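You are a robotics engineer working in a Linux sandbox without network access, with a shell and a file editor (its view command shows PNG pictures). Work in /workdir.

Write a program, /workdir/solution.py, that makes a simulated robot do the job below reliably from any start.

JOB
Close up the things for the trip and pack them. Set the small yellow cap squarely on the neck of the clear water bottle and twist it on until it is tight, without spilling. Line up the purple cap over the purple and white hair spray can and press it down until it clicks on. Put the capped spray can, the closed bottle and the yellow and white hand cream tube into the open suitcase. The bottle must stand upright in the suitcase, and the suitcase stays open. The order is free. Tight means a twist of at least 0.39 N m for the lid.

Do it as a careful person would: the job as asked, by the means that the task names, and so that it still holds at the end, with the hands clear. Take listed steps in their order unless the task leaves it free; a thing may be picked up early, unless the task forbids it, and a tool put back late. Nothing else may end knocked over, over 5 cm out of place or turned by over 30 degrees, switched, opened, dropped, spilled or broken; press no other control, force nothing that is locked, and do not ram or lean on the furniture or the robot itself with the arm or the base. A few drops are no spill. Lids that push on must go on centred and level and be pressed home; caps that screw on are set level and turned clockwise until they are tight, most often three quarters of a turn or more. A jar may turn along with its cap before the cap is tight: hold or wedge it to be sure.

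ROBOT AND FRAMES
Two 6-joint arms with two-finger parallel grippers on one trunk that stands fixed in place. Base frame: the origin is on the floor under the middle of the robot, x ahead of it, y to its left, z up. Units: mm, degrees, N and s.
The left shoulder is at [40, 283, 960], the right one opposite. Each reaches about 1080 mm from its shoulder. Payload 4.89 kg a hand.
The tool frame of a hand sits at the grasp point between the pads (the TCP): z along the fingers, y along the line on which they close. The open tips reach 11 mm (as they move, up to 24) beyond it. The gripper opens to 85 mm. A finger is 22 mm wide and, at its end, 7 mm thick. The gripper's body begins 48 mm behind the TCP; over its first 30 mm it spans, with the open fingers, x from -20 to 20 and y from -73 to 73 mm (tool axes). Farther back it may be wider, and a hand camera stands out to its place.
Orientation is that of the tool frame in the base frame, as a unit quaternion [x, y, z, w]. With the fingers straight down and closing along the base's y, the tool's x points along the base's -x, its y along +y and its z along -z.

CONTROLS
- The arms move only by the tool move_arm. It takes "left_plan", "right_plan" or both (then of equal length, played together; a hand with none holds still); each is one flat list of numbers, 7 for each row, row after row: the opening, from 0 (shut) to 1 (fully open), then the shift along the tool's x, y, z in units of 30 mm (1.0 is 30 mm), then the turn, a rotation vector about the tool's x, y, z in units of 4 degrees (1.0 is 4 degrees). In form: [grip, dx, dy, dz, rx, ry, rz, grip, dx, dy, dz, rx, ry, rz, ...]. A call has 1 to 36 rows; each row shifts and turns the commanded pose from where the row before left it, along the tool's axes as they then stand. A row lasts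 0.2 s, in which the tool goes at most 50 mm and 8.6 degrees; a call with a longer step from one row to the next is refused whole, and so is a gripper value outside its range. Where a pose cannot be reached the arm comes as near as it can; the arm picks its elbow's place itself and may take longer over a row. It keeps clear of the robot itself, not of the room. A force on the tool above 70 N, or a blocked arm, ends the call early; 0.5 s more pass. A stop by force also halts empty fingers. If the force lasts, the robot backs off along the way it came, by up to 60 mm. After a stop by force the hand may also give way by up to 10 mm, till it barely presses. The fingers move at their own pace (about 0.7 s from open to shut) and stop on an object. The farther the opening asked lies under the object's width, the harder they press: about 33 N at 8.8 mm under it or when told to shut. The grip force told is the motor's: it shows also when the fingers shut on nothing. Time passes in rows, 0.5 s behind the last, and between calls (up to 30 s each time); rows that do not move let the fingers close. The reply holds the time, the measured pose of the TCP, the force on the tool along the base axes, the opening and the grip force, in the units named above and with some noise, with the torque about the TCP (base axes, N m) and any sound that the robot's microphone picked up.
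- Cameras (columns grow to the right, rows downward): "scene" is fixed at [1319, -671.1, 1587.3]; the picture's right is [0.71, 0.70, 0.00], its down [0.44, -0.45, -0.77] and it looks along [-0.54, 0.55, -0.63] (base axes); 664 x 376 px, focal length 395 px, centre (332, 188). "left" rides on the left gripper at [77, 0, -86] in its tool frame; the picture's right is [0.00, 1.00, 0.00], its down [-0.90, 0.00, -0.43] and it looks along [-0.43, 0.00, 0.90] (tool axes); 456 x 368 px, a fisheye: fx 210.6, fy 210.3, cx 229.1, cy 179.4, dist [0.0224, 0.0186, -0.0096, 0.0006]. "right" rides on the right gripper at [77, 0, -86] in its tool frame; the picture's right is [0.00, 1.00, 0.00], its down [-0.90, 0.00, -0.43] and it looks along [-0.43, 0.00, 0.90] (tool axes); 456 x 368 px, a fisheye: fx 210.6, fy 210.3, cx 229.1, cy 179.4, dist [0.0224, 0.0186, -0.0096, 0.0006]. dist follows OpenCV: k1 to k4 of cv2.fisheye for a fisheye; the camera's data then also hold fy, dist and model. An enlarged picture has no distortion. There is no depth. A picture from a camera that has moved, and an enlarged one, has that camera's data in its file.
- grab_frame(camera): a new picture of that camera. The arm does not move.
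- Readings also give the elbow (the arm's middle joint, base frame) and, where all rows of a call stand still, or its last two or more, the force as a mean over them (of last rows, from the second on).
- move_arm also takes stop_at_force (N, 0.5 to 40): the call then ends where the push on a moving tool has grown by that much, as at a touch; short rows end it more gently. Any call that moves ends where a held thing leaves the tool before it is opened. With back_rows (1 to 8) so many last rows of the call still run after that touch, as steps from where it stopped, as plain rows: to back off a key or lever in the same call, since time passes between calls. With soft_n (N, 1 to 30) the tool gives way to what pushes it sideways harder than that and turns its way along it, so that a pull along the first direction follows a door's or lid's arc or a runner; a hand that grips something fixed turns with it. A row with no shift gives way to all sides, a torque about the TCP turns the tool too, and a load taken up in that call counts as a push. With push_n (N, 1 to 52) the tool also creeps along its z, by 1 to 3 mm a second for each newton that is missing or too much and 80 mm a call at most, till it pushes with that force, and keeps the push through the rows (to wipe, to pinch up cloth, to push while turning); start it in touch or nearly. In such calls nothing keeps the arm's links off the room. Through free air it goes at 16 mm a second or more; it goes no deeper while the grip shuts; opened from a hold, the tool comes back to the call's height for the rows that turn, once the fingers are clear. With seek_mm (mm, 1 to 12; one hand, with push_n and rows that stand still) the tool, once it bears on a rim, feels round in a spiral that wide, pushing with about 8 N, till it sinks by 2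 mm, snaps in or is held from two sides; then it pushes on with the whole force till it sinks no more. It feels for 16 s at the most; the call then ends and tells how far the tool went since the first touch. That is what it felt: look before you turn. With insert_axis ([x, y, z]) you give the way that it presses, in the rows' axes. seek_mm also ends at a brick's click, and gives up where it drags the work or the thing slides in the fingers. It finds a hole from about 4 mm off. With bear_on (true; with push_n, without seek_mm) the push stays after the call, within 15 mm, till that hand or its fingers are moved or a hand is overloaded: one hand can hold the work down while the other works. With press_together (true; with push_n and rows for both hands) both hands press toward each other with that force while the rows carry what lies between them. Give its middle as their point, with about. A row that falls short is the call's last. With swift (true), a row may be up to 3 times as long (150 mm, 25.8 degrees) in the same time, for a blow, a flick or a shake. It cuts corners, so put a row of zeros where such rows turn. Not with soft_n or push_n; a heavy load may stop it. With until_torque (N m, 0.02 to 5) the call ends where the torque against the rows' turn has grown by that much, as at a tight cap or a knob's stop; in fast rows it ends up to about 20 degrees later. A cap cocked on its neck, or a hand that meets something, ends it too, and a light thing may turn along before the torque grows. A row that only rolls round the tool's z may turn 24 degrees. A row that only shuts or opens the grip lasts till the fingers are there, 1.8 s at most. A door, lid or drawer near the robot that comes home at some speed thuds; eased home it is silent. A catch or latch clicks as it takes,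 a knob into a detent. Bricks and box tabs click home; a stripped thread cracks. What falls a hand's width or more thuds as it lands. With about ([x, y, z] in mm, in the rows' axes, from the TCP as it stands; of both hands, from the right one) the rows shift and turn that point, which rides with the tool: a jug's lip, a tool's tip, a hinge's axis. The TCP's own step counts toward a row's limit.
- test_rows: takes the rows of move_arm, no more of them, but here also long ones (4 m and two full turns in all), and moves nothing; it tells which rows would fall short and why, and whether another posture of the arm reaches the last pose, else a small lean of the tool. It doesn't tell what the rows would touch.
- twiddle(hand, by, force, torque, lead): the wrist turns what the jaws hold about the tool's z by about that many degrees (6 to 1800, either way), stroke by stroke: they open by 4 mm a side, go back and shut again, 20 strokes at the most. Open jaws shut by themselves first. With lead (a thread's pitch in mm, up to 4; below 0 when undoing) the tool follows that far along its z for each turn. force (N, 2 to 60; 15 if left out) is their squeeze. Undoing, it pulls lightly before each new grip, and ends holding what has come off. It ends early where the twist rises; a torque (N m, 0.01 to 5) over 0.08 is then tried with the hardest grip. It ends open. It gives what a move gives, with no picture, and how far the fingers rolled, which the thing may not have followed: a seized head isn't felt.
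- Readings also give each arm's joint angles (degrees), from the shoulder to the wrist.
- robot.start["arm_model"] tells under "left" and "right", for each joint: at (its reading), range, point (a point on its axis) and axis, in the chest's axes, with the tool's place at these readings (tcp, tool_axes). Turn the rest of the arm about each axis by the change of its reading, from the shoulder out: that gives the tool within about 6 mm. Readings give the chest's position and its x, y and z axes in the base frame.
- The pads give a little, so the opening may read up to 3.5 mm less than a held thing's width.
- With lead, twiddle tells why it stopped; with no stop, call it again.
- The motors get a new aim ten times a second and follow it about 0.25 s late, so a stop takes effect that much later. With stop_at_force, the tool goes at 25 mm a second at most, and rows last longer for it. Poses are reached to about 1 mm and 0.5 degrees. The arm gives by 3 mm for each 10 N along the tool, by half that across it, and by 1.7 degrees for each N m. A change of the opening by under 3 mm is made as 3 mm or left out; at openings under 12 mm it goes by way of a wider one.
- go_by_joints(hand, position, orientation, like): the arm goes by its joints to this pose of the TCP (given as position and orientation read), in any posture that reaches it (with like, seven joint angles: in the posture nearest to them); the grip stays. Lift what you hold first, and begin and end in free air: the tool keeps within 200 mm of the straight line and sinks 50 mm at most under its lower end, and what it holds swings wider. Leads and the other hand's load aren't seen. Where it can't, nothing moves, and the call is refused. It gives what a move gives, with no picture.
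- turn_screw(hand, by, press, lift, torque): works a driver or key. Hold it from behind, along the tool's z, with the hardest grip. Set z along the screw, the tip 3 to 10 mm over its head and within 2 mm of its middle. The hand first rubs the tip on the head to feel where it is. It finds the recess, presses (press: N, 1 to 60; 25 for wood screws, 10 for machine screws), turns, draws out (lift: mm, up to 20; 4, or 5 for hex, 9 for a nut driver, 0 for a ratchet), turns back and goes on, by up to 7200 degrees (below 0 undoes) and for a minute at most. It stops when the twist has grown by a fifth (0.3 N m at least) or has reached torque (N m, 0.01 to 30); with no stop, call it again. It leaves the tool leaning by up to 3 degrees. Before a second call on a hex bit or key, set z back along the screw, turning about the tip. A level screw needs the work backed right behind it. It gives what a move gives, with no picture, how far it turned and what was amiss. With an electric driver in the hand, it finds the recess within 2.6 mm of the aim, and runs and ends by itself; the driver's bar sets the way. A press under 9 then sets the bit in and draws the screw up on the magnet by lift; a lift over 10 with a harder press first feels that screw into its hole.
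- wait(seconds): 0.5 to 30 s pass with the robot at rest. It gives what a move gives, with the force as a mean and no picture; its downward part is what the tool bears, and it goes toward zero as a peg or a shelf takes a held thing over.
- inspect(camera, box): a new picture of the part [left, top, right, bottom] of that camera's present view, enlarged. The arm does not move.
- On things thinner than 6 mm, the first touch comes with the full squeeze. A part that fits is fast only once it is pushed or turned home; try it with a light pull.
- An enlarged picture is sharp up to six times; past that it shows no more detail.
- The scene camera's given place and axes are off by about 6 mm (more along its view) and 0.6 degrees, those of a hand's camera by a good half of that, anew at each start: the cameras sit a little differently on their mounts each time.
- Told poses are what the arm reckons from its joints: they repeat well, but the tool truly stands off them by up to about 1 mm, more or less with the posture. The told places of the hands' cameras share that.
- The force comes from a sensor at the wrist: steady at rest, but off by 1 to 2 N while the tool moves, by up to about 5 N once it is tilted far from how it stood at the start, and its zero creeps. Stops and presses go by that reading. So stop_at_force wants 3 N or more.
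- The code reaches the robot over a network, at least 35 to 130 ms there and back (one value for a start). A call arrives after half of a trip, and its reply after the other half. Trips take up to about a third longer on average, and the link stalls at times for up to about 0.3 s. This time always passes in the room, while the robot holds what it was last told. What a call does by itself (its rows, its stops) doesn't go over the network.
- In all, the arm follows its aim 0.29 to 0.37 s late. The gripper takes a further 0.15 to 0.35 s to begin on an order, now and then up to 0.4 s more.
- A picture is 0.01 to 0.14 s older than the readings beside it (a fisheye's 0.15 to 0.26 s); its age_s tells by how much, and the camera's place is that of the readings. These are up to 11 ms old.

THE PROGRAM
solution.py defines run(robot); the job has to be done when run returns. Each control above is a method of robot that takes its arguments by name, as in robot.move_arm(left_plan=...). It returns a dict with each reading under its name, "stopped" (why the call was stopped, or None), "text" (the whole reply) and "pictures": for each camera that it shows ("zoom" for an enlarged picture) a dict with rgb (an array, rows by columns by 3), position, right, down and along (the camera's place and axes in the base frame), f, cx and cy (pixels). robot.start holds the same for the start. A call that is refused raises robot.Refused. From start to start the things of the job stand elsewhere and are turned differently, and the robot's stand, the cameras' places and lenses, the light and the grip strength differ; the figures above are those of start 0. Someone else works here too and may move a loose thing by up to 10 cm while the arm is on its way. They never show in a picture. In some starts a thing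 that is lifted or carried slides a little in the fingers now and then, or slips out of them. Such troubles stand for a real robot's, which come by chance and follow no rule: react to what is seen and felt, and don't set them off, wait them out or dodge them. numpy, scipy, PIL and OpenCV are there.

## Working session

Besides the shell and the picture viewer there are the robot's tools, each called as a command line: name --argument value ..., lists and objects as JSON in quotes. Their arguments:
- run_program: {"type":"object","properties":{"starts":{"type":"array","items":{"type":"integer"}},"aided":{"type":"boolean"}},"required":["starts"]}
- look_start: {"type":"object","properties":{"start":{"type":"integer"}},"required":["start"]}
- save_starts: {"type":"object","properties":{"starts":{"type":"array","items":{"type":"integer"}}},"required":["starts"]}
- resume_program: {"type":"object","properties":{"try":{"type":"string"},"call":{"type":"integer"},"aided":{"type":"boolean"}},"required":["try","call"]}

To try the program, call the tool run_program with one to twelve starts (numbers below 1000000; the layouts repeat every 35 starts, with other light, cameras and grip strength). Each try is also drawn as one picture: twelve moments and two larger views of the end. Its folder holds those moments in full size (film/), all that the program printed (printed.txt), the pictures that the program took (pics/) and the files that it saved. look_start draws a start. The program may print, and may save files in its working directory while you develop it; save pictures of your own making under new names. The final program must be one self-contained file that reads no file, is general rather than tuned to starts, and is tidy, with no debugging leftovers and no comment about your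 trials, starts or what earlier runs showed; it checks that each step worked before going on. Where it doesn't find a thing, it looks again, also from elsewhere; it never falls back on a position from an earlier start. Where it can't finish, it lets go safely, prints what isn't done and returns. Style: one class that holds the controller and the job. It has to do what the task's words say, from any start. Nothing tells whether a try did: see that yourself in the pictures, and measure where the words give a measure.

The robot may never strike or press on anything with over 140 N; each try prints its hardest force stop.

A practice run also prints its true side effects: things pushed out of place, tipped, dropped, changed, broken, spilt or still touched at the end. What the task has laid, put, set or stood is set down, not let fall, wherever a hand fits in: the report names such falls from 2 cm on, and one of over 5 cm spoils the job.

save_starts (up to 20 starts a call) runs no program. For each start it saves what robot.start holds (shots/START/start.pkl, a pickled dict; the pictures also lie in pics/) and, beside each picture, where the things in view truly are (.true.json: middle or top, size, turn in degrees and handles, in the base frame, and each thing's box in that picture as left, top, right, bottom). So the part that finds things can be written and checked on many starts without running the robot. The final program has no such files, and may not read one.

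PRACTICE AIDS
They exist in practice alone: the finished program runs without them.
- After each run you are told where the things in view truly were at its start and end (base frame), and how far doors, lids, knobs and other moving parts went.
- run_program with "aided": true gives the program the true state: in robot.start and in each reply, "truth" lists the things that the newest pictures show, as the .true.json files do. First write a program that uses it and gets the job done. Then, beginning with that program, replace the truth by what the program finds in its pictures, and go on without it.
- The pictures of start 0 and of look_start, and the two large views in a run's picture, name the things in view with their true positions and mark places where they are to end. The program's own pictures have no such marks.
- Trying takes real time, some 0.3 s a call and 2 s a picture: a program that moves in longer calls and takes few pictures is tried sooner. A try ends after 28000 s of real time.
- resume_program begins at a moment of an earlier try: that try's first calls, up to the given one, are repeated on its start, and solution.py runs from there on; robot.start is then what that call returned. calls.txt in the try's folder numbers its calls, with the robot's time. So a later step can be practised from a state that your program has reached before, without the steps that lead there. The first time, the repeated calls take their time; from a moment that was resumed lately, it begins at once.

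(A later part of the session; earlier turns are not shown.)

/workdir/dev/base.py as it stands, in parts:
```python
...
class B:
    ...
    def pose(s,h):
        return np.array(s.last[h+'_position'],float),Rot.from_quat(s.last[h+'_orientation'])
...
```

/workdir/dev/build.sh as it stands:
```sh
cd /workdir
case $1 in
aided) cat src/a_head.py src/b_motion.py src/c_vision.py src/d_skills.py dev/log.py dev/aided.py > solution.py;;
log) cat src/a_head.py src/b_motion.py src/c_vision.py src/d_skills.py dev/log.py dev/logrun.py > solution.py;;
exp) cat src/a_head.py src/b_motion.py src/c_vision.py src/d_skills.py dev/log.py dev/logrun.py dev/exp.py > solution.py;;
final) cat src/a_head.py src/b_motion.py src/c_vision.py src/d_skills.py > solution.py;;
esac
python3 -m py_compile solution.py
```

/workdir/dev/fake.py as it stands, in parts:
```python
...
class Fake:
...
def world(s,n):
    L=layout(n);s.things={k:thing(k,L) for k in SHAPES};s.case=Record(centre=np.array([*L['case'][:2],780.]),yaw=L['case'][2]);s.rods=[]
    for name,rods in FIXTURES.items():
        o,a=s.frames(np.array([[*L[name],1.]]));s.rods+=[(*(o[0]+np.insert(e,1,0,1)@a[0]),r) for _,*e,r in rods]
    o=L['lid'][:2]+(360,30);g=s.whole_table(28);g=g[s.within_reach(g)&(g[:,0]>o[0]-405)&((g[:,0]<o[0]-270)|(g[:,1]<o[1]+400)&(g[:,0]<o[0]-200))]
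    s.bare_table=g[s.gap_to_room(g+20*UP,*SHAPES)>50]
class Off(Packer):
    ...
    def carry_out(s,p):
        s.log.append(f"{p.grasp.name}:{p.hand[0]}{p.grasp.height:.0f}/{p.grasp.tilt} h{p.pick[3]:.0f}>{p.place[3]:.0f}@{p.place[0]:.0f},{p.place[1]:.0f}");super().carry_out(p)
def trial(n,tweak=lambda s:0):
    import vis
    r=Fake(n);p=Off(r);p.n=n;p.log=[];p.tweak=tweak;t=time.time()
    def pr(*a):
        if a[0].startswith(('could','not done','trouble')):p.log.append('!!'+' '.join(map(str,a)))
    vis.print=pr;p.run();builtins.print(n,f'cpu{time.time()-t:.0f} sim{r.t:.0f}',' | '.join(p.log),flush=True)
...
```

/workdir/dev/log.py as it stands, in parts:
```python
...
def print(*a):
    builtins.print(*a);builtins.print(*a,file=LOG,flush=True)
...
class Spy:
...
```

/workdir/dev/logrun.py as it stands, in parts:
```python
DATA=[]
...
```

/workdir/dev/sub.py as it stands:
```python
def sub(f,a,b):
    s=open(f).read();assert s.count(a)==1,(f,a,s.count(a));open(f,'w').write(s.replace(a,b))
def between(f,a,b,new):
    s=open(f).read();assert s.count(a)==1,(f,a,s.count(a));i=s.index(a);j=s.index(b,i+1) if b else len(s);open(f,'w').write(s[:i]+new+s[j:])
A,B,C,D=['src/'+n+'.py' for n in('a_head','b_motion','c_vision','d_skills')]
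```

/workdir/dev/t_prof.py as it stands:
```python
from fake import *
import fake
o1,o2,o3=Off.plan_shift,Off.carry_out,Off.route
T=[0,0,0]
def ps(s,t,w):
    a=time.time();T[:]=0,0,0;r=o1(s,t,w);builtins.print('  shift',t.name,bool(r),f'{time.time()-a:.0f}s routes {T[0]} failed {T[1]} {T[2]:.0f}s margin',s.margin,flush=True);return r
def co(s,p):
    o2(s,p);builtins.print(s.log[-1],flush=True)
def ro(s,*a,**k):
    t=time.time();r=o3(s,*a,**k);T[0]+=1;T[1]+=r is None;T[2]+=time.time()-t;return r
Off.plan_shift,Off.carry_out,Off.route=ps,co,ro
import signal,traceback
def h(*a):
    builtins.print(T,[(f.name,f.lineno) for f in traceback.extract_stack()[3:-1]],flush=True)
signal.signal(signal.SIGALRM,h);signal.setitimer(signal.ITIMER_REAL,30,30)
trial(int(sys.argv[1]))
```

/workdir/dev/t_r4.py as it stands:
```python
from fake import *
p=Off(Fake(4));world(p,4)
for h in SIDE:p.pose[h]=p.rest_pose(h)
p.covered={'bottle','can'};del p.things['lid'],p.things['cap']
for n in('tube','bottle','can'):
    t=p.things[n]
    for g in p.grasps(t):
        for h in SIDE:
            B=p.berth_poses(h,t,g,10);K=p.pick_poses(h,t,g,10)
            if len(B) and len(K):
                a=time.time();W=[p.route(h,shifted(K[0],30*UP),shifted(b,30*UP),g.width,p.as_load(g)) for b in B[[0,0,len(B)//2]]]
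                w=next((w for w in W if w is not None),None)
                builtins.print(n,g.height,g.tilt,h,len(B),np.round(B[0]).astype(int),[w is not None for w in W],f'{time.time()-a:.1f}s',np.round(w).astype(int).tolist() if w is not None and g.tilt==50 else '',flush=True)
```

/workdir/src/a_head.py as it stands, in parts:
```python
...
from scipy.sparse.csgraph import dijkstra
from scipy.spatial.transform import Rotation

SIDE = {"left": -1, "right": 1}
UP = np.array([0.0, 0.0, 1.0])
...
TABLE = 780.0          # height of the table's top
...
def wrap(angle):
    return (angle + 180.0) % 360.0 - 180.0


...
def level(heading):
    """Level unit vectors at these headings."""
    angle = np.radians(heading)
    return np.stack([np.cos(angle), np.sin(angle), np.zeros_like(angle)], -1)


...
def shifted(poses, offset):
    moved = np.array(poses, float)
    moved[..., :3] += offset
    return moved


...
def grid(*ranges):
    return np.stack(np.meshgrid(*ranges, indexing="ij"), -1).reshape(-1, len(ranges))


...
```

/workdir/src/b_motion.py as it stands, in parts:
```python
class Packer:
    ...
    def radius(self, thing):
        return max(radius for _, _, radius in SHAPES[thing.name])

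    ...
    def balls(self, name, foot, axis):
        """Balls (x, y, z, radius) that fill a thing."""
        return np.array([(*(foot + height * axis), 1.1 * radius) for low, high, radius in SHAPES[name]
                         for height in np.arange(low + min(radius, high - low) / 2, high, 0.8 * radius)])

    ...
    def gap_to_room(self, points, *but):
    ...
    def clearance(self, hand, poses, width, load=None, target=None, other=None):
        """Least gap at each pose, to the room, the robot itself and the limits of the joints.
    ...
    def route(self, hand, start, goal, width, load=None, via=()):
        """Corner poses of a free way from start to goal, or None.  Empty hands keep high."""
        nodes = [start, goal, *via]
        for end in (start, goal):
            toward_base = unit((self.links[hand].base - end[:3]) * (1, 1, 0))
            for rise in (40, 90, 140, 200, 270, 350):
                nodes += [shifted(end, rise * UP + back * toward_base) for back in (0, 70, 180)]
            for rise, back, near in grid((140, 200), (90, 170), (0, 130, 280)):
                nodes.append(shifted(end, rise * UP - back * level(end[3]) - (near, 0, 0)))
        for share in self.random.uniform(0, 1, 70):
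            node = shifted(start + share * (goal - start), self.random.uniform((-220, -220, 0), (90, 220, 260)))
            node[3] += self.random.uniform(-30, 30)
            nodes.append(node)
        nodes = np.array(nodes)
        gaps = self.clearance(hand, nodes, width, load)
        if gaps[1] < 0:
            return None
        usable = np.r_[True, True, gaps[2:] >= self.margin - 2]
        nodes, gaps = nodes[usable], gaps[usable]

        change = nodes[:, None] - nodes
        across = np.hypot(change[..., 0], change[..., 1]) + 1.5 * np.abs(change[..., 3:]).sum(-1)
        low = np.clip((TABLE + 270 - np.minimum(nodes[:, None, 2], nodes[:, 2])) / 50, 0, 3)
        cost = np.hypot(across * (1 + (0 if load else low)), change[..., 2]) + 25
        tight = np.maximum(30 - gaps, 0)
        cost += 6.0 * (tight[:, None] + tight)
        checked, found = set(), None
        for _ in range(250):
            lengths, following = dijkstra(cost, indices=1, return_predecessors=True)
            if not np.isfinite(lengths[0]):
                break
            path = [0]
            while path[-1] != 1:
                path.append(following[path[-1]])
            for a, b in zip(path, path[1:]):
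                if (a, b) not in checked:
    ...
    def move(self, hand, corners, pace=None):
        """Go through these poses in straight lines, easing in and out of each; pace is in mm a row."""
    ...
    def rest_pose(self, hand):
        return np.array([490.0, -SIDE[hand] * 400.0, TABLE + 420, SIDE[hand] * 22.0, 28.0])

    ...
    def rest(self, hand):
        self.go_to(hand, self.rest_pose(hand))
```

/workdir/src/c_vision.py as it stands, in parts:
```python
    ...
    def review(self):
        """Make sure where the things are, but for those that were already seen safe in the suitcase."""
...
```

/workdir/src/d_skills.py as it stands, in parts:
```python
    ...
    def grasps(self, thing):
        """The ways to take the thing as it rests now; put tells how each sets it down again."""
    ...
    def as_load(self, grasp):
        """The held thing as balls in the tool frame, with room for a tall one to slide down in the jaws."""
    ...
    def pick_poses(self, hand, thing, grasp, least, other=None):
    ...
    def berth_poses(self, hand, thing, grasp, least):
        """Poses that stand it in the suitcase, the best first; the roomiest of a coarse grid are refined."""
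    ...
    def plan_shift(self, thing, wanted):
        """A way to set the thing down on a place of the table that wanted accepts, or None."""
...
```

```bash
cd /workdir && cat > dev/t_rrt.py <<'EOF'
from fake import *
from scipy.spatial import cKDTree
p=Off(Fake(4));world(p,4)
for h in SIDE:p.pose[h]=p.rest_pose(h)
p.covered={'bottle','can'};del p.things['lid'],p.things['cap']
S=np.array([1,1,1,3,3.])
def rrt(s,hand,start,goal,width,load,least,rounds=300):
    trees=[start[None],goal[None]];parents=[[-1],[-1]]
    low=np.minimum(start,goal)-(300,350,0,70,50);high=np.maximum(start,goal)+(100,350,450,70,25)
    for r in range(rounds):
        k=r%2;tree=trees[k]
        aims=np.r_[s.random.uniform(low,high,(30,5)),trees[1-k][-10:]]
        d,near=cKDTree(tree*S).query(aims*S)
        steps=(aims-tree[near])*np.minimum(50/d,1)[:,None]
        P=tree[near][:,None]+steps[:,None]*np.array([1/3,2/3,1])[:,None]
        free=s.clearance(hand,P.reshape(-1,5),width,load).reshape(-1,3).min(1)>=least
        trees[k]=np.r_[tree,P[free,2]];parents[k]+=list(near[free])
        hit=np.flatnonzero((free&(d<=50))[30:])
        if len(hit):
            a=near[30+hit[0]];b=len(trees[1-k])-len(aims)+30+hit[0];path=[]
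            while a>=0:path.insert(0,trees[k][a]);a=parents[k][a]
            while b>=0:path.append(trees[1-k][b]);b=parents[1-k][b]
            return r,np.array(path[::1-2*k])
    return r,[np.round([t.min(0),t.max(0)]).astype(int).tolist() for t in trees[1:]]
for n,tl in(('tube',50),('bottle',60)):
    t=p.things[n]
    for g in p.grasps(t):
        if g.tilt!=tl:continue
        for h in SIDE:
            B=p.berth_poses(h,t,g,10);K=p.pick_poses(h,t,g,10)
            if len(B) and len(K):
                a=time.time();r,w=rrt(p,h,shifted(K[0],30*UP),shifted(B[0],30*UP),g.width,p.as_load(g),10)
                builtins.print(n,h,r,f'{time.time()-a:.1f}s',np.round(w[::3]).astype(int).tolist() if r<299 else w,flush=True)
EOF
timeout 400 python3 dev/t_rrt.py | cut -c1-900
```

```text
tube right 30 0.3s [[631, 76, 920, 28, 50], [643, -35, 999, 16, 44], [586, -146, 1058, 12, 29], [605, -278, 1077, 20, 26], [629, -402, 1120, 26, 32], [668, -526, 1152, 35, 33], [715, -639, 1158, 55, 35], [836, -611, 1108, 62, 32], [906, -518, 1103, 75, 41], [874, -482, 998, 91, 47]]
bottle left 21 0.2s [[625, -142, 1022, -36, 60], [546, -61, 1109, -37, 51], [551, 1, 1225, -33, 54], [656, 38, 1296, -46, 49], [770, 28, 1258, -35, 48], [903, 5, 1210, -26, 49], [932, -91, 1154, -48, 63], [929, -86, 1028, -64, 60]]
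bottle right 21 0.2s [[623, -149, 1022, 12, 60], [611, -272, 1092, 23, 55], [595, -387, 1146, 41, 52], [612, -502, 1203, 52, 44], [704, -567, 1250, 54, 50], [816, -592, 1246, 36, 53], [875, -506, 1193, 49, 55], [899, -477, 1061, 62, 61]]
```

```bash
cd /workdir && cat > /tmp/e.py <<'EOF'
import sys; sys.path.insert(0,'dev')
from sub import *
sub(B,'''            for rise, back, near in grid((140, 200), (90, 170), (0, 130, 280)):
                nodes.append(shifted(end, rise * UP - back * level(end[3]) - (near, 0, 0)))
''','')
sub(B,'''        """Corner poses of a free way from start to goal, or None.  Empty hands keep high."""
        nodes = [start, goal, *via]
''','''        """Corner poses of a free way from start to goal, or None."""
        if self.clearance(hand, goal, width, load)[0] < 0:
            return None
        nodes = [start, goal, *via]
''')
sub(B,'''        nodes = np.array(nodes)
        gaps = self.clearance(hand, nodes, width, load)
        if gaps[1] < 0:
            return None
''','''        way = self.best_way(hand, np.array(nodes), width, load, 150)
        trail = self.explore(hand, start, goal, width, load) if way is None else None
        return way if trail is None else self.best_way(hand, np.r_[[start, goal], trail], width, load, 600)

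    def explore(self, hand, start, goal, width, load):
        """Poses along some free way, however winding, from two random trees that grow together; or None."""
        weights = np.array([1, 1, 1, 3, 3])
        low, high = np.minimum(start, goal) - (300, 350, 0, 70, 50), np.maximum(start, goal) + (100, 350, 450, 70, 25)
        trees = [Record(poses=end[None], trails=[[]]) for end in (start, goal)]
        for _ in range(100):
            tree, other = trees = trees[::-1]
            aims = np.r_[self.random.uniform(low, high, (30, 5)), other.poses[-10:]]
            distances, nearest = KDTree(tree.poses * weights).query(aims * weights)
            steps = (aims - tree.poses[nearest]) * (50 / np.maximum(distances, 50))[:, None]
            poses = np.linspace(tree.poses[nearest], tree.poses[nearest] + steps, 4)
            gaps = self.clearance(hand, poses.reshape(-1, 5), width, load).reshape(4, -1)
            for index in np.flatnonzero(gaps.min(0) >= np.minimum(gaps[0], self.margin + 2)):
                tree.poses = np.r_[tree.poses, poses[-1:, index]]
                tree.trails.append(tree.trails[nearest[index]] + [poses[-1, index]])
                if index >= 30 and distances[index] <= 50:
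                    return np.array(tree.trails[-1] + other.trails[index - len(aims)])
        return None

    def best_way(self, hand, nodes, width, load, tries):
        """The best free way from the first of these poses to the second by the others.  Empty hands keep high."""
        gaps = self.clearance(hand, nodes, width, load)
''')
sub(B,'for _ in range(250):','for _ in range(tries):')
sub(A,'from scipy.spatial.transform','from scipy.spatial import KDTree\nfrom scipy.spatial.transform')
EOF
python3 /tmp/e.py; (timeout 100 python3 dev/t_r4.py | cut -c1-260) & timeout 400 python3 dev/t_prof.py 4 | grep -v "^\[" | cut -c1-700; wait
```

```text
tube:r104/50 h28>84@917,-444
  shift cap True 0s routes 1 failed 0 0s margin 10.0
cap:l30/30 h-24>-24@671,26
can:l143/50 h0>-62@940,-73
  shift lid True 1s routes 1 failed 0 0s margin 10.0
lid:r12/25 h0>0@641,-284
bottle:r208/60 h12>54@1002,-472
4 cpu19 sim211 tube:r104/50 h28>84@917,-444 | cap:l30/30 h-24>-24@671,26 | CAPl | can:l143/50 h0>-62@940,-73 | lid:r12/25 h0>0@641,-284 | SCREW200 | bottle:r208/60 h12>54@1002,-472
tube 104 50 right 23 [ 917 -444  896   84   50] [True, True, True] 7.3s [[568, -80, 1002, 45, 42], [553, -173, 1027, 43, 40], [630, -293, 1058, 48, 39], [669, -555, 1138, 63, 39], [748, -597, 1125, 67, 40], [864, -557, 1115, 62, 41], [897, -459, 1042, 82, 50],
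tube 104 40 right 3 [ 912 -476  898   82   40] [True, True, True] 6.7s 
bottle 208 50 left 73 [ 924  -82 1000  -58   50] [True, True, True] 3.7s [[667, -20, 1189, -67, 47], [734, 20, 1194, -66, 39], [824, 27, 1208, -54, 41], [868, 35, 1217, -47, 43], [890, -91, 1159, -51, 55], [924, -82, 1030, -58, 50]]
bottle 208 50 right 213 [ 904 -471 1000   72   50] [True, True, True] 5.1s [[647, -534, 1102, 4, 28], [676, -567, 1126, 5, 28], [804, -611, 1171, 5, 35], [879, -560, 1247, 28, 43], [880, -436, 1208, 71, 49], [904, -471, 1030, 72, 50]]
bottle 208 60 left 222 [929 -86 998 -64  60] [True, True, True] 3.8s 
bottle 208 60 right 285 [ 929 -462  998   68   60] [True, True, True] 5.0s 
bottle 208 -50 left 73 [ 910  -81 1000  114  -50] [True, True, True] 3.9s 
bottle 208 -50 right 213 [ 904 -471 1000 -108  -50] [True, True, True] 5.1s 
can 143 50 left 154 [940 -73 935 -62  50] [True, True, True] 2.9s [[894, -47, 1178, -54, 53], [935, -99, 1001, -54, 49], [940, -73, 965, -62, 50]]
can 143 50 right 214 [ 923 -465  935   74   50] [True, True, True] 8.7s [[662, 77, 1237, 68, 37], [799, 62, 1272, 78, 46], [859, -63, 1249, 81, 54], [847, -370, 1165, 83, 56], [915, -458, 1099, 71, 56], [940, -463, 1010, 73, 55], [923, -465, 965, 74, 50]]
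can 143 40 right 89 [ 913 -484  937   76   40] [True, True, True] 10.6s 
can 143 60 left 241 [952 -83 934 -62  60] [True, True, True] 1.4s 
can 143 60 right 97 [ 920 -447  934   74   60] [True, True, True] 9.1s 
can 143 -50 left 153 [940 -73 935 118 -50] [True, True, True] 1.7s 
can 143 -50 right 213 [ 923 -465  935 -106  -50] [False, False, False] 5.9s 
```

```bash
cd /workdir && (timeout 570 python3 dev/fake.py $(seq 0 2 34) > /tmp/f0 2>&1 & timeout 570 python3 dev/fake.py $(seq 1 2 34) > /tmp/f1 2>&1; wait); cat /tmp/f0 /tmp/f1 | sort -n | sed -E 's/ h-?[0-9]+>-?[0-9]+@[-0-9,]+//g' | cut -c1-210
```

```text
0 cpu32 sim198 CAPl | can:r143/50 | SCREW320 | bottle:r208/50 | tube:l104/50 | tube:r104/50
1 cpu5 sim199 tube:l104/50 | CAPl | can:r108/55 | lid:r12/25 | SCREW320 | bottle:r208/50
2 cpu6 sim203 tube:r104/50 | CAPl | can:r143/50 | lid:l12/25 | SCREW320 | bottle:r208/50
3 cpu46 sim220 SCREW320 | bottle:r208/50 | tube:l104/50 | tube:r104/50 | can:l98/55 | CAPl | can:r143/50
4 cpu18 sim211 tube:r104/50 | cap:l30/30 | CAPl | can:l143/50 | lid:r12/25 | SCREW200 | bottle:r208/60
5 cpu13 sim202 tube:r104/40 | bottle:l92/62 | CAPl | can:r143/50 | SCREW320 | bottle:r208/50
6 cpu6 sim200 tube:r104/40 | CAPl | can:r108/55 | bottle:l92/62 | SCREW320 | bottle:r208/50
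7 cpu5 sim179 tube:r104/40 | CAPl | can:r143/50 | SCREW320 | bottle:r208/50
8 cpu55 sim225 CAPl | can:r143/50 | tube:l104/50 | tube:r104/50 | lid:l12/25 | SCREW320 | bottle:r208/50
9 cpu7 sim221 tube:r104/40 | can:l98/55 | CAPl | can:r143/50 | lid:r12/25 | SCREW320 | bottle:r208/50
10 cpu6 sim184 CAPl | can:r108/55 | tube:r104/50 | SCREW320 | bottle:r208/50
11 cpu5 sim183 tube:r104/25 | CAPl | can:r108/55 | SCREW320 | bottle:r208/50
12 cpu6 sim203 tube:r104/50 | CAPl | can:r108/55 | lid:l12/25 | SCREW320 | bottle:r208/50
13 cpu6 sim199 tube:r104/25 | CAPl | can:r108/55 | lid:r12/25 | SCREW320 | bottle:r208/50
14 cpu8 sim201 tube:l104/40 | CAPl | can:r108/55 | bottle:l92/62 | SCREW320 | bottle:r208/50
15 cpu6 sim178 tube:l104/40 | CAPl | can:r108/55 | SCREW320 | bottle:r208/50
16 cpu5 sim178 tube:r104/40 | CAPl | can:r108/55 | SCREW320 | bottle:r208/50
17 cpu7 sim206 tube:r104/25 | cap:l30/30 | CAPl | can:r108/55 | SCREW320 | bottle:r208/50
18 cpu6 sim180 tube:l104/50 | CAPl | can:r108/55 | SCREW320 | bottle:r208/50
19 cpu5 sim199 tube:r104/50 | SCREW320 | bottle:r208/50 | can:l98/55 | CAPl | can:r143/50
20 cpu7 sim198 tube:l104/40 | CAPl | can:r108/55 | bottle:l92/62 | SCREW320 | bottle:r208/50
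21 cpu7 sim200 tube:l104/40 | CAPl | can:r108/55 | lid:r12/25 | SCREW320 | bottle:r208/50
22 cpu6 sim178 tube:r104/25 | CAPl | can:r108/55 | SCREW320 | bottle:r208/50
23 cpu5 sim177 tube:l104/50 | CAPl | can:r108/55 | SCREW320 | bottle:r208/50
24 cpu6 sim200 tube:r104/50 | SCREW320 | bottle:r208/50 | can:l98/55 | CAPl | can:r143/50
25 cpu37 sim238 CAPl | can:r143/50 | tube:l104/50 | tube:r104/-50 | lid:l12/25 | SCREW320 | bottle:r208/50
26 cpu5 sim181 tube:r104/50 | CAPl | can:r108/55 | SCREW320 | bottle:r208/50
27 cpu7 sim202 CAPl | can:r143/50 | tube:r104/-50 | lid:l12/25 | SCREW320 | bottle:r208/50
28 cpu5 sim182 tube:r104/50 | SCREW320 | bottle:r208/50 | CAPl | can:r143/50
29 cpu6 sim198 tube:r104/40 | CAPl | can:r108/55 | bottle:l92/62 | SCREW320 | bottle:r208/50
30 cpu6 sim206 tube:r104/50 | CAPl | can:r143/50 | lid:l12/25 | SCREW320 | bottle:r208/50
31 cpu7 sim215 can:l98/55 | CAPl | can:r108/55 | tube:l104/40 | lid:r12/25 | SCREW320 | bottle:r208/50
32 cpu6 sim197 tube:r104/50 | CAPl | can:r108/55 | bottle:l92/62 | SCREW320 | bottle:r208/50
33 cpu7 sim220 tube:r104/40 | cap:l30/30 | CAPl | can:r108/55 | bottle:l92/62 | SCREW320 | bottle:r208/50
34 cpu11 sim238 tube:l104/50 | tube:r104/50 | can:l98/55 | CAPl | can:r143/50 | bottle:l92/62 | SCREW320 | bottle:r208/50
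```

```bash
cd /workdir && cat > dev/exp.py <<'EOF'
# experiments: arrange things deliberately, then run the job
class Exp(Logged):
    def lay(s,name,extra=0):
        t=s.things[name];G=s.grasps
        def grasps(th):
            gs=[g for g in G(th) if 45<g.tilt<65]
            for g in gs:g.put=Record(height=s.radius(th)+extra,depth=g.depth,tilt=g.tilt-90)
            return gs
        s.grasps=grasps
        def ok(there):
            b=s.balls(name,there.foot,there.axis)
            return np.linalg.norm((b[:,None,:2]-s.bare_table[:,:2]),axis=-1).min(1).max()<25 and s.gap_to_room(b[:,:3]*(1,1,0)+(0,0,800),name).min()>70
        p=s.plan_shift(t,ok);del s.grasps
        if not p: print('EXP cannot lay',name);return
        L=s.lower
        if extra: s.lower=lambda h,d:(s.move(h,shifted(s.pose[h],-30*UP)),Record(stopped='x'))[1]
        try: s.carry_out(p)
        finally: s.lower=L
        s.rest(p.hand);print('EXP laid',name)
        th=s.things[name];th.foot=np.array([*p.place[:2],TABLE]);th.axis=UP
    def survey(s):
        super().survey()
        s.plain=abs(wrap(s.case.yaw))>90
        if not s.plain: s.lay('tube',70);s.review()
    def cap_can(s,*a):
        super().cap_can(*a)
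        if not s.plain: s.rest('left');s.rest('right');s.lay('can')
    def close_bottle(s,*a):
        super().close_bottle(*a)
        if not s.plain: s.rest('left');s.lay('bottle')
def run(robot):
    try: Exp(Spy(robot)).run()
    finally: pickle.dump(DATA,open('data.pkl','wb'))
EOF
bash dev/build.sh exp; cat > /tmp/t.py <<'EOF'
import sys;sys.path.insert(0,'dev')
import fake,vis;from fake import *
src=open('dev/exp.py').read().replace('Logged','Off');g=dict(vars(vis));g['Off']=Off;exec(src,g);fake.Off=g['Exp']
for n in (7,16): trial(n)
EOF
timeout 300 python3 /tmp/t.py | cut -c1-500
```

```text
EXP laid tube
EXP laid can
EXP laid bottle
7 cpu6 sim247 tube:l104/50 h-83>36@709,308 | tube:l104/40 h-54>-18@937,-36 | CAPl | can:l108/55 h-0>60@819,169 | can:r108/55 h0>72@991,-191 | SCREW320 | bottle:l208/60 h-36>-120@646,-148 | bottle:r208/50 h12>0@1016,-339
EXP laid tube
EXP laid can
EXP laid bottle
16 cpu5 sim245 tube:l104/50 h-120>-36@681,272 | tube:r104/40 h46>60@970,-103 | CAPl | can:r108/55 h36>108@618,85 | can:r108/55 h36>56@996,-247 | SCREW320 | bottle:r208/50 h12>-96@703,-150 | bottle:r208/50 h12>0@1044,-399
```

run_program --starts '[39,74,7,16]'

```text
start 39: the program ran to its end; ended at 676 s after 334 calls; force stops 0; side effects: none; picture: runs/026_start39/film.png
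truly, at the start (base frame, mm): water bottle middle [631.0, -147.0, 886.0], turned 178.0 degrees; hair spray can middle [822.0, 227.0, 857.0], turned -165.0 degrees; weekend case top [995.0, -280.0, 786.0], turned 179.0 degrees; hand cream tube middle [638.0, 80.0, 850.0], turned -62.0 degrees; case lid middle [756.0, -276.0, 1062.0], turned to 102.0 degrees (shut 0.0, open 102.0); hair spray button middle [822.0, 227.0, 931.0], slid to -0.0 (shut 0.0, open 3.0); lid middle [690.0, -280.0, 786.0], turned 0.0 degrees
truly, at the end (base frame, mm): water bottle middle [1009.0, -467.0, 892.0], turned -131.0 degrees; hair spray can middle [953.0, -90.0, 863.0], turned 125.0 degrees; weekend case top [995.0, -280.0, 786.0], turned 179.0 degrees; hand cream tube middle [928.0, -450.0, 856.0], turned -23.0 degrees; case lid middle [756.0, -276.0, 1062.0], turned to 102.0 degrees (shut 0.0, open 102.0)
truly, parts that move: case lid turns from 0 (shut) to 102 (open) degrees: 102 at the start, 102 to 102 on the way, 102 at the end; hair spray button slides from 0 (shut) to 3 (open) mm: -0 at the start, -0 to -0 on the way, -0 at the end; water mister trigger turns from 0 (shut) to 20 (open) degrees: -0 at the start, -0 to -0 on the way, -0 at the end; left hasp turns from 0 (shut) to 100 (open) degrees: 100 at the start, 100 to 100 on the way, 100 at the end; desk fan vanes turns from 0 (shut) to 180 (open) degrees: 0 at the start, 0 to 0 on the way, 0 at the end; right hasp turns from 0 (shut) to 100 (open) degrees: 100 at the start, 100 to 100 on the way, 100 at the end; lint roller drum turns from 0 (shut) to 360 (open) degrees: 0 at the start, 0 to 0 on the way, 0 at the end; desk fan speed dial turns from 0 (shut) to 120 (open) degrees: 0 at the start, 0 to 0 on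 the way, 0 at the end
next: pack the tube
cannot see the tube
next: move the cap to a better place
next: put the cap on the can
next: pack the can
could not pack the can: the left arm stopped: stopped in row 6 (left hand): the held thing left the tool; the commanded pose is now the measured one
trouble in clearing the left hand: the left arm fell short
cannot see the tube
next: pack the can
next: move the lid to a better place
next: screw the lid on the bottle
the lid is tight with a twist of 0.54 N m
next: pack the bottle
the job is done

start 74: the program ran to its end; ended at 2894 s after 1167 calls; force stops 26, the hardest at 88 N; side effects: none; picture: runs/026_start74/film.png
truly, at the start (base frame, mm): water bottle middle [631.0, -147.0, 886.0], turned 178.0 degrees; hair spray can middle [822.0, 227.0, 857.0], turned -165.0 degrees; weekend case top [995.0, -280.0, 786.0], turned 179.0 degrees; hand cream tube middle [638.0, 80.0, 850.0], turned -62.0 degrees; case lid middle [756.0, -276.0, 1062.0], turned to 102.0 degrees (shut 0.0, open 102.0); hair spray button middle [822.0, 227.0, 931.0], slid to -0.0 (shut 0.0, open 3.0)
truly, at the end (base frame, mm): water bottle middle [631.0, -147.0, 886.0], turned 178.0 degrees; hair spray can middle [945.0, -439.0, 863.0], turned -111.0 degrees; hand cream tube middle [955.0, -340.0, 799.0], turned -18.0 degrees; case lid middle [756.0, -276.0, 1062.0], turned to 102.0 degrees (shut 0.0, open 102.0); lid middle [636.0, -344.0, 786.0], turned -13.0 degrees
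truly, parts that move: case lid turns from 0 (shut) to 102 (open) degrees: 102 at the start, 102 to 102 on the way, 102 at the end; hair spray button slides from 0 (shut) to 3 (open) mm: -0 at the start, -0 to -0 on the way, -0 at the end; water mister trigger turns from 0 (shut) to 20 (open) degrees: -0 at the start, -0 to -0 on the way, -0 at the end; left hasp turns from 0 (shut) to 100 (open) degrees: 100 at the start, 100 to 100 on the way, 100 at the end; desk fan vanes turns from 0 (shut) to 180 (open) degrees: 0 at the start, 0 to 0 on the way, 0 at the end; right hasp turns from 0 (shut) to 100 (open) degrees: 100 at the start, 100 to 100 on the way, 100 at the end; lint roller drum turns from 0 (shut) to 360 (open) degrees: 0 at the start, 0 to 0 on the way, 0 at the end; desk fan speed dial turns from 0 (shut) to 120 (open) degrees: 0 at the start, 0 to 0 on the way, 0 at the end
the stop); the commanded pose is now the measured one
next: move the tube to a better place
could not move the tube to a better place: the right arm stopped: stopped in row 11 (right hand): the force on the tool passed its limit at 87 N (the readings are from after the stop); the commanded pose is now the measured one
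next: move the tube to a better place
could not move the tube to a better place: the right arm stopped: stopped in row 6 (right hand): the force on the tool passed its limit at 86 N (the readings are from after the stop); the commanded pose is now the measured one
next: move the tube to a better place
could not move the tube to a better place: the right arm stopped: stopped in row 6 (right hand): the force on the tool passed its limit at 87 N (the readings are from after the stop); the commanded pose is now the measured one
next: move the tube to a better place
could not move the tube to a better place: the right arm stopped: stopped in row 7 (right hand): the force on the tool passed its limit at 86 N (the readings are from after the stop); the commanded pose is now the measured one
next: move the tube to a better place
could not move the tube to a better place: the right arm stopped: stopped in row 6 (right hand): the force on the tool passed its limit at 84 N (the readings are from after the stop); the commanded pose is now the measured one
next: move the tube to a better place
could not move the tube to a better place: the right arm stopped: stopped in row 6 (right hand): the force on the tool passed its limit at 84 N (the readings are from after the stop); the commanded pose is now the measured one
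next: move the tube to a better place
could not move the tube to a better place: the right arm stopped: stopped in row 25 (right hand): the force on the tool passed its limit at 70 N (the readings are from after the stop); the commanded pose is now the measured one
next: move the tube to a better place
could not move the tube to a better place: the right arm stopped: stopped in row 6 (right hand): the force on the tool passed its limit at 87 N (the readings are from after the stop); the commanded pose is now the measured one
next: move the tube to a better place
could not move the tube to a better place: the right arm stopped: stopped in row 6 (right hand): the force on the tool passed its limit at 86 N (the readings are from after the stop); the commanded pose is now the measured one
not done: close the bottle, pack the bottle, pack the tube

start 7: the program ran to its end; ended at 585 s after 288 calls; force stops 0; side effects: none; picture: runs/026_start7/film.png
truly, at the start (base frame, mm): water bottle middle [650.0, -138.0, 886.0], turned -123.0 degrees; hair spray can middle [838.0, 205.0, 857.0], turned 48.0 degrees; weekend case top [1038.0, -189.0, 786.0], turned 4.0 degrees; hand cream tube middle [666.0, 296.0, 850.0], turned 7.0 degrees; hair spray button middle [838.0, 205.0, 931.0], slid to -0.0 (shut 0.0, open 3.0); lid middle [690.0, -230.0, 786.0], turned 0.0 degrees; right hasp middle [843.0, -362.0, 873.0], turned to 100.0 degrees (shut 0.0, open 100.0); wash bag middle [750.0, -480.0, 822.0]; left hasp middle [822.0, -43.0, 873.0], turned to 100.0 degrees (shut 0.0, open 100.0)
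truly, at the end (base frame, mm): water bottle middle [1005.0, -339.0, 892.0], turned 161.0 degrees; hair spray can middle [1015.0, -196.0, 863.0], turned 99.0 degrees; weekend case top [1038.0, -189.0, 786.0], turned 4.0 degrees; hand cream tube middle [943.0, -107.0, 856.0], turned -93.0 degrees
truly, parts that move: hair spray button slides from 0 (shut) to 3 (open) mm: -0 at the start, -0 to -0 on the way, -0 at the end; right hasp turns from 0 (shut) to 100 (open) degrees: 100 at the start, 100 to 100 on the way, 100 at the end; left hasp turns from 0 (shut) to 100 (open) degrees: 100 at the start, 100 to 100 on the way, 100 at the end; right table drawer slides from 0 (shut) to 340 (open) mm: -0 at the start, -0 to -0 on the way, -0 at the end; middle table drawer slides from 0 (shut) to 340 (open) mm: 0 at the start, 0 to 0 on the way, 0 at the end; iron heat dial turns from 0 (shut) to 270 (open) degrees: 0 at the start, 0 to 0 on the way, 0 at the end; case lid turns from 0 (shut) to 102 (open) degrees: 102 at the start, 102 to 102 on the way, 102 at the end; water mister trigger turns from 0 (shut) to 20 (open) degrees: -0 at the start, -0 to -0 on the way, -0 at the end
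EXP laid tube
next: put the cap on the can
could not put the cap on the can: the left arm stopped: stopped in row 4 (left hand): the held thing left the tool; the commanded pose is now the measured one
next: pack the can
next: screw the lid on the bottle
the lid is tight with a twist of 0.56 N m
EXP laid bottle
next: move the bottle to a better place
next: pack the bottle
next: move the tube to a better place
next: pack the tube
the job is done

start 16: the program ran to its end; ended at 806 s after 414 calls; force stops 0; side effects: none; picture: runs/026_start16/film.png
truly, at the start (base frame, mm): water bottle middle [706.0, -143.0, 886.0], turned 47.0 degrees; hair spray can middle [591.0, 79.0, 857.0], turned 42.0 degrees; weekend case top [1000.0, -250.0, 786.0], turned 0.0 degrees; hand cream tube middle [654.0, 325.0, 850.0], turned -30.0 degrees; hair spray button middle [591.0, 79.0, 931.0], slid to -0.0 (shut 0.0, open 3.0); lid middle [640.0, -280.0, 786.0], turned 0.0 degrees; right hasp middle [794.0, -410.0, 873.0], turned to 100.0 degrees (shut 0.0, open 100.0)
truly, at the end (base frame, mm): water bottle middle [999.0, -396.0, 892.0], turned 15.0 degrees; hair spray can middle [964.0, -237.0, 863.0], turned 84.0 degrees; weekend case top [1000.0, -250.0, 786.0], turned 0.0 degrees; hand cream tube middle [854.0, 105.0, 793.0], turned -107.0 degrees; wash bag middle [700.0, -530.0, 822.0]; right hasp middle [794.0, -410.0, 873.0], turned to 100.0 degrees (shut 0.0, open 100.0)
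truly, parts that move: hair spray button slides from 0 (shut) to 3 (open) mm: -0 at the start, -0 to -0 on the way, -0 at the end; right hasp turns from 0 (shut) to 100 (open) degrees: 100 at the start, 100 to 100 on the way, 100 at the end; left hasp turns from 0 (shut) to 100 (open) degrees: 100 at the start, 100 to 100 on the way, 100 at the end; iron heat dial turns from 0 (shut) to 270 (open) degrees: 0 at the start, 0 to 0 on the way, 0 at the end; right table drawer slides from 0 (shut) to 340 (open) mm: -0 at the start, -0 to -0 on the way, -0 at the end; case lid turns from 0 (shut) to 102 (open) degrees: 102 at the start, 102 to 102 on the way, 102 at the end; middle table drawer slides from 0 (shut) to 340 (open) mm: 0 at the start, 0 to 0 on the way, 0 at the end; water mister trigger turns from 0 (shut) to 20 (open) degrees: -0 at the start, -0 to -0 on the way, -0 at the end
EXP laid tube
next: put the cap on the can
EXP laid can
next: pack the can
next: move the tube to a better place
could not move the tube to a better place: the left arm stopped: stopped in row 17 (left hand): the held thing left the tool; the commanded pose is now the measured one
next: move the tube to a better place
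next: pack the tube
could not pack the tube: the right arm stopped: stopped in row 10 (right hand): the held thing left the tool; the commanded pose is now the measured one
next: move the bottle to a better place
next: screw the lid on the bottle
the lid is tight with a twist of 0.60 N m
EXP laid bottle
next: move the bottle to a better place
next: pack the bottle
could not plan the next step: found no way to go on
could not plan the next step: found no way to go on
could not plan the next step: found no way to go on
could not plan the next step: found no way to go on
not done: pack the tube
```

```bash
cd /workdir; grep -E "next:|plan |find |locate|could not|cannot|case |heard|stopped|trouble" runs/026_start74/log.txt | sed -E 's/; the commanded.*//; s/\(the readings.*//' | cut -c1-190 | sed -n 1,78p
```

```text
  case [ 996.1 -281.   780. ] -180.7 bare 0 shift [array([0., 0., 0.]), array([0., 0., 0.])]
  find cap v12 s=0.47 at [713. -17. 802.] yaw 0 moved -1.0 
  find tube v12 s=0.40 at [638.  84. 850.] yaw 121 moved -1.0 
  find bottle v12 s=0.31 at [ 634. -143.  888.] yaw 0 moved -1.0 
  locate iron s=0.14 [1.14856e+03 1.13490e+02 0.00000e+00 1.00000e+00] 
  locate wash bag s=0.35 [ 753.41 -523.93  271.44    1.  ] 
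  locate mister s=0.09 [580.53 -27.23 248.6    1.  ] 
  find can v12 s=0.28 at [822. 228. 863.] yaw 0 moved -1.0 
  find lid v12 s=0.54 at [ 687. -280.  786.] yaw 0 moved -1.0 
  case [ 992.6 -275.9  780. ] -180.6 bare 194 shift [array([0., 0., 0.]), array([0., 0., 0.])]
  find cap v12 s=0.55 at [712. -17. 802.] yaw 0 moved 0.9 
  find tube v12 s=0.38 at [638.  84. 850.] yaw 121 moved 0.1 
  find bottle v12 s=0.19 at [ 634. -143.  888.] yaw 0 moved 0.4 
  find can v12 s=0.26 at [822. 228. 863.] yaw 0 moved 0.1 
  find lid v12 s=0.52 at [ 687. -280.  786.] yaw 0 moved 0.2 
next: pack the tube
  plan right 104 50 [632.  80. 890.  31.  50.] [ 921. -445.  896.   82.   50.]
  find tube v1 s=0.59 at [635.  78. 850.] yaw 119 moved 6.1 
  find tube v1 s=0.50 at [636.  78. 850.] yaw 108 moved 1.0 
  find tube v2 s=0.55 at [635.  78. 850.] yaw 119 moved 0.7 
  find cap v6 s=0.68 at [717. -21. 802.] yaw 0 moved 6.1 
  find tube v2 s=0.07 at [ 921. -441.  856.] yaw 175 moved 3.3 
  find bottle v6 s=0.21 at [ 635. -141.  888.] yaw 0 moved 2.1 
  find can v6 s=0.28 at [821. 229. 863.] yaw 0 moved 0.7 
  find lid v6 s=0.44 at [ 687. -281.  786.] yaw 0 moved 0.7 
  find tube v12 s=0.03 at [ 900. -435.  856.] yaw 142 moved 21.5 
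  find tube v12 LYING s=0.03 at [ 660. -234.  801.] yaw 104 moved 280.3 
  find tube v2 s=0.16 at [1158. -693.  850.] yaw 48 moved 347.8 
  find tube v2 LYING s=0.26 at [1005. -613.  801.] yaw 175 moved 238.1 
  find tube v2 s=0.05 at [ 920. -436.  856.] yaw 165 moved 2.6 
  find tube v2 LYING s=0.23 at [1077. -638.  801.] yaw 167 moved 310.6 
next: move the cap to a better place
  plan left 30 30 [712. -19. 820. -24.  30.] [755.  53. 820. -12.  30.]
  find cap v1 s=0.68 at [715. -21. 802.] yaw 0 moved 2.1 
  find cap v1 s=0.71 at [716. -22. 802.] yaw 0 moved 1.0 
  find cap v2 s=0.70 at [715. -21. 802.] yaw 0 moved 0.6 
  find cap v6 s=0.61 at [758.  55. 802.] yaw 78 moved 3.4 
  find bottle v6 s=0.26 at [ 634. -141.  888.] yaw 0 moved 1.3 
  find can v6 s=0.27 at [822. 229. 863.] yaw 0 moved 0.7 
  find lid v6 s=0.44 at [ 687. -281.  786.] yaw 0 moved 0.6 
  find tube v6 LYING s=0.01 at [1198. -704.  801.] yaw 140 moved 143.0 
  find tube v12 s=0.02 at [ 824. -565.  850.] yaw -7 moved 333.0 
  find tube v12 LYING s=0.02 at [ 678. -214.  801.] yaw 122 moved 573.6 
  find tube v2 s=0.24 at [1102. -622.  850.] yaw 58 moved 57.6 
  find tube v2 LYING s=0.36 at [1037. -621.  801.] yaw 175 moved 45.5 
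  find tube v2 s=0.13 at [1110. -635.  850.] yaw 94 moved 45.0 
  find tube v2 LYING s=0.30 at [1073. -636.  801.] yaw 168 moved 5.4 
next: put the cap on the can
  find cap v1 s=0.71 at [759.  51. 802.] yaw 78 moved 3.4 
  find cap v1 s=0.72 at [758.  52. 802.] yaw 78 moved 0.6 
  find cap v2 s=0.72 at [758.  51. 802.] yaw 78 moved 0.3 
  locate top of can s=0.44 [826.51 227.76   0.     1.  ] 
  find can v1 s=0.52 at [834. 227. 863.] yaw 0 moved 7.4 
    #119 257.6 l n=6 {'push_n': 32} p=[834.8, 226.5, 968.8] F=[-3.0, 0.1, 32.0] Tz=0.01 w=14.0 g=1.6 q7=0.1 ['heard: snap']
  find bottle v6 s=0.22 at [ 633. -142.  888.] yaw 0 moved 1.1 
  find can v6 s=0.39 at [822. 230. 863.] yaw 0 moved 12.3 
  find lid v6 s=0.44 at [ 687. -281.  786.] yaw 0 moved 0.3 
  find tube v6 LYING s=0.01 at [1189. -723.  801.] yaw 161 moved 149.2 
  find tube v12 s=0.01 at [ 822. -561.  850.] yaw -10 moved 332.2 
  find tube v12 LYING s=0.03 at [ 660. -238.  801.] yaw 104 moved 577.7 
  find tube v2 s=0.23 at [1104. -629.  850.] yaw -31 moved 47.8 
  find tube v2 LYING s=0.36 at [1039. -623.  801.] yaw 174 moved 38.1 
  find tube v2 s=0.14 at [1116. -632.  850.] yaw 105 moved 37.3 
  find tube v2 LYING s=0.30 at [1070. -631.  801.] yaw 172 moved 8.6 
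next: pack the can
  plan right 143 50 [814. 228. 929.  12.  50.] [ 929. -472.  935.   72.   50.]
  find can v1 s=0.35 at [821. 229. 863.] yaw 0 moved 1.7 
  find can v1 s=0.39 at [821. 229. 863.] yaw 0 moved 0.5 
  find can v2 s=0.37 at [821. 229. 863.] yaw 0 moved 0.4 
  find bottle v6 s=0.24 at [ 634. -140.  888.] yaw 0 moved 1.9 
  find can v2 s=0.39 at [ 944. -440.  869.] yaw 0 moved 27.3 
  find lid v6 s=0.45 at [ 687. -281.  786.] yaw 0 moved 0.6 
  find tube v6 LYING s=0.01 at [1186. -749.  801.] yaw 187 moved 152.1 
  find can v12 s=0.00 at [ 937. -441.  869.] yaw 162 moved 23.8 
  find can v12 LYING s=0.00 at [ 848. -445.  810.] yaw 207 moved 62.9 
  find can v2 s=0.36 at [ 942. -442.  869.] yaw 162 moved 25.4 
  find can v2 LYING s=0.29 at [ 961. -430.  810.] yaw 52 moved 44.5 
  find can v2 s=0.35 at [ 944. -440.  869.] yaw 0 moved 27.1 
```

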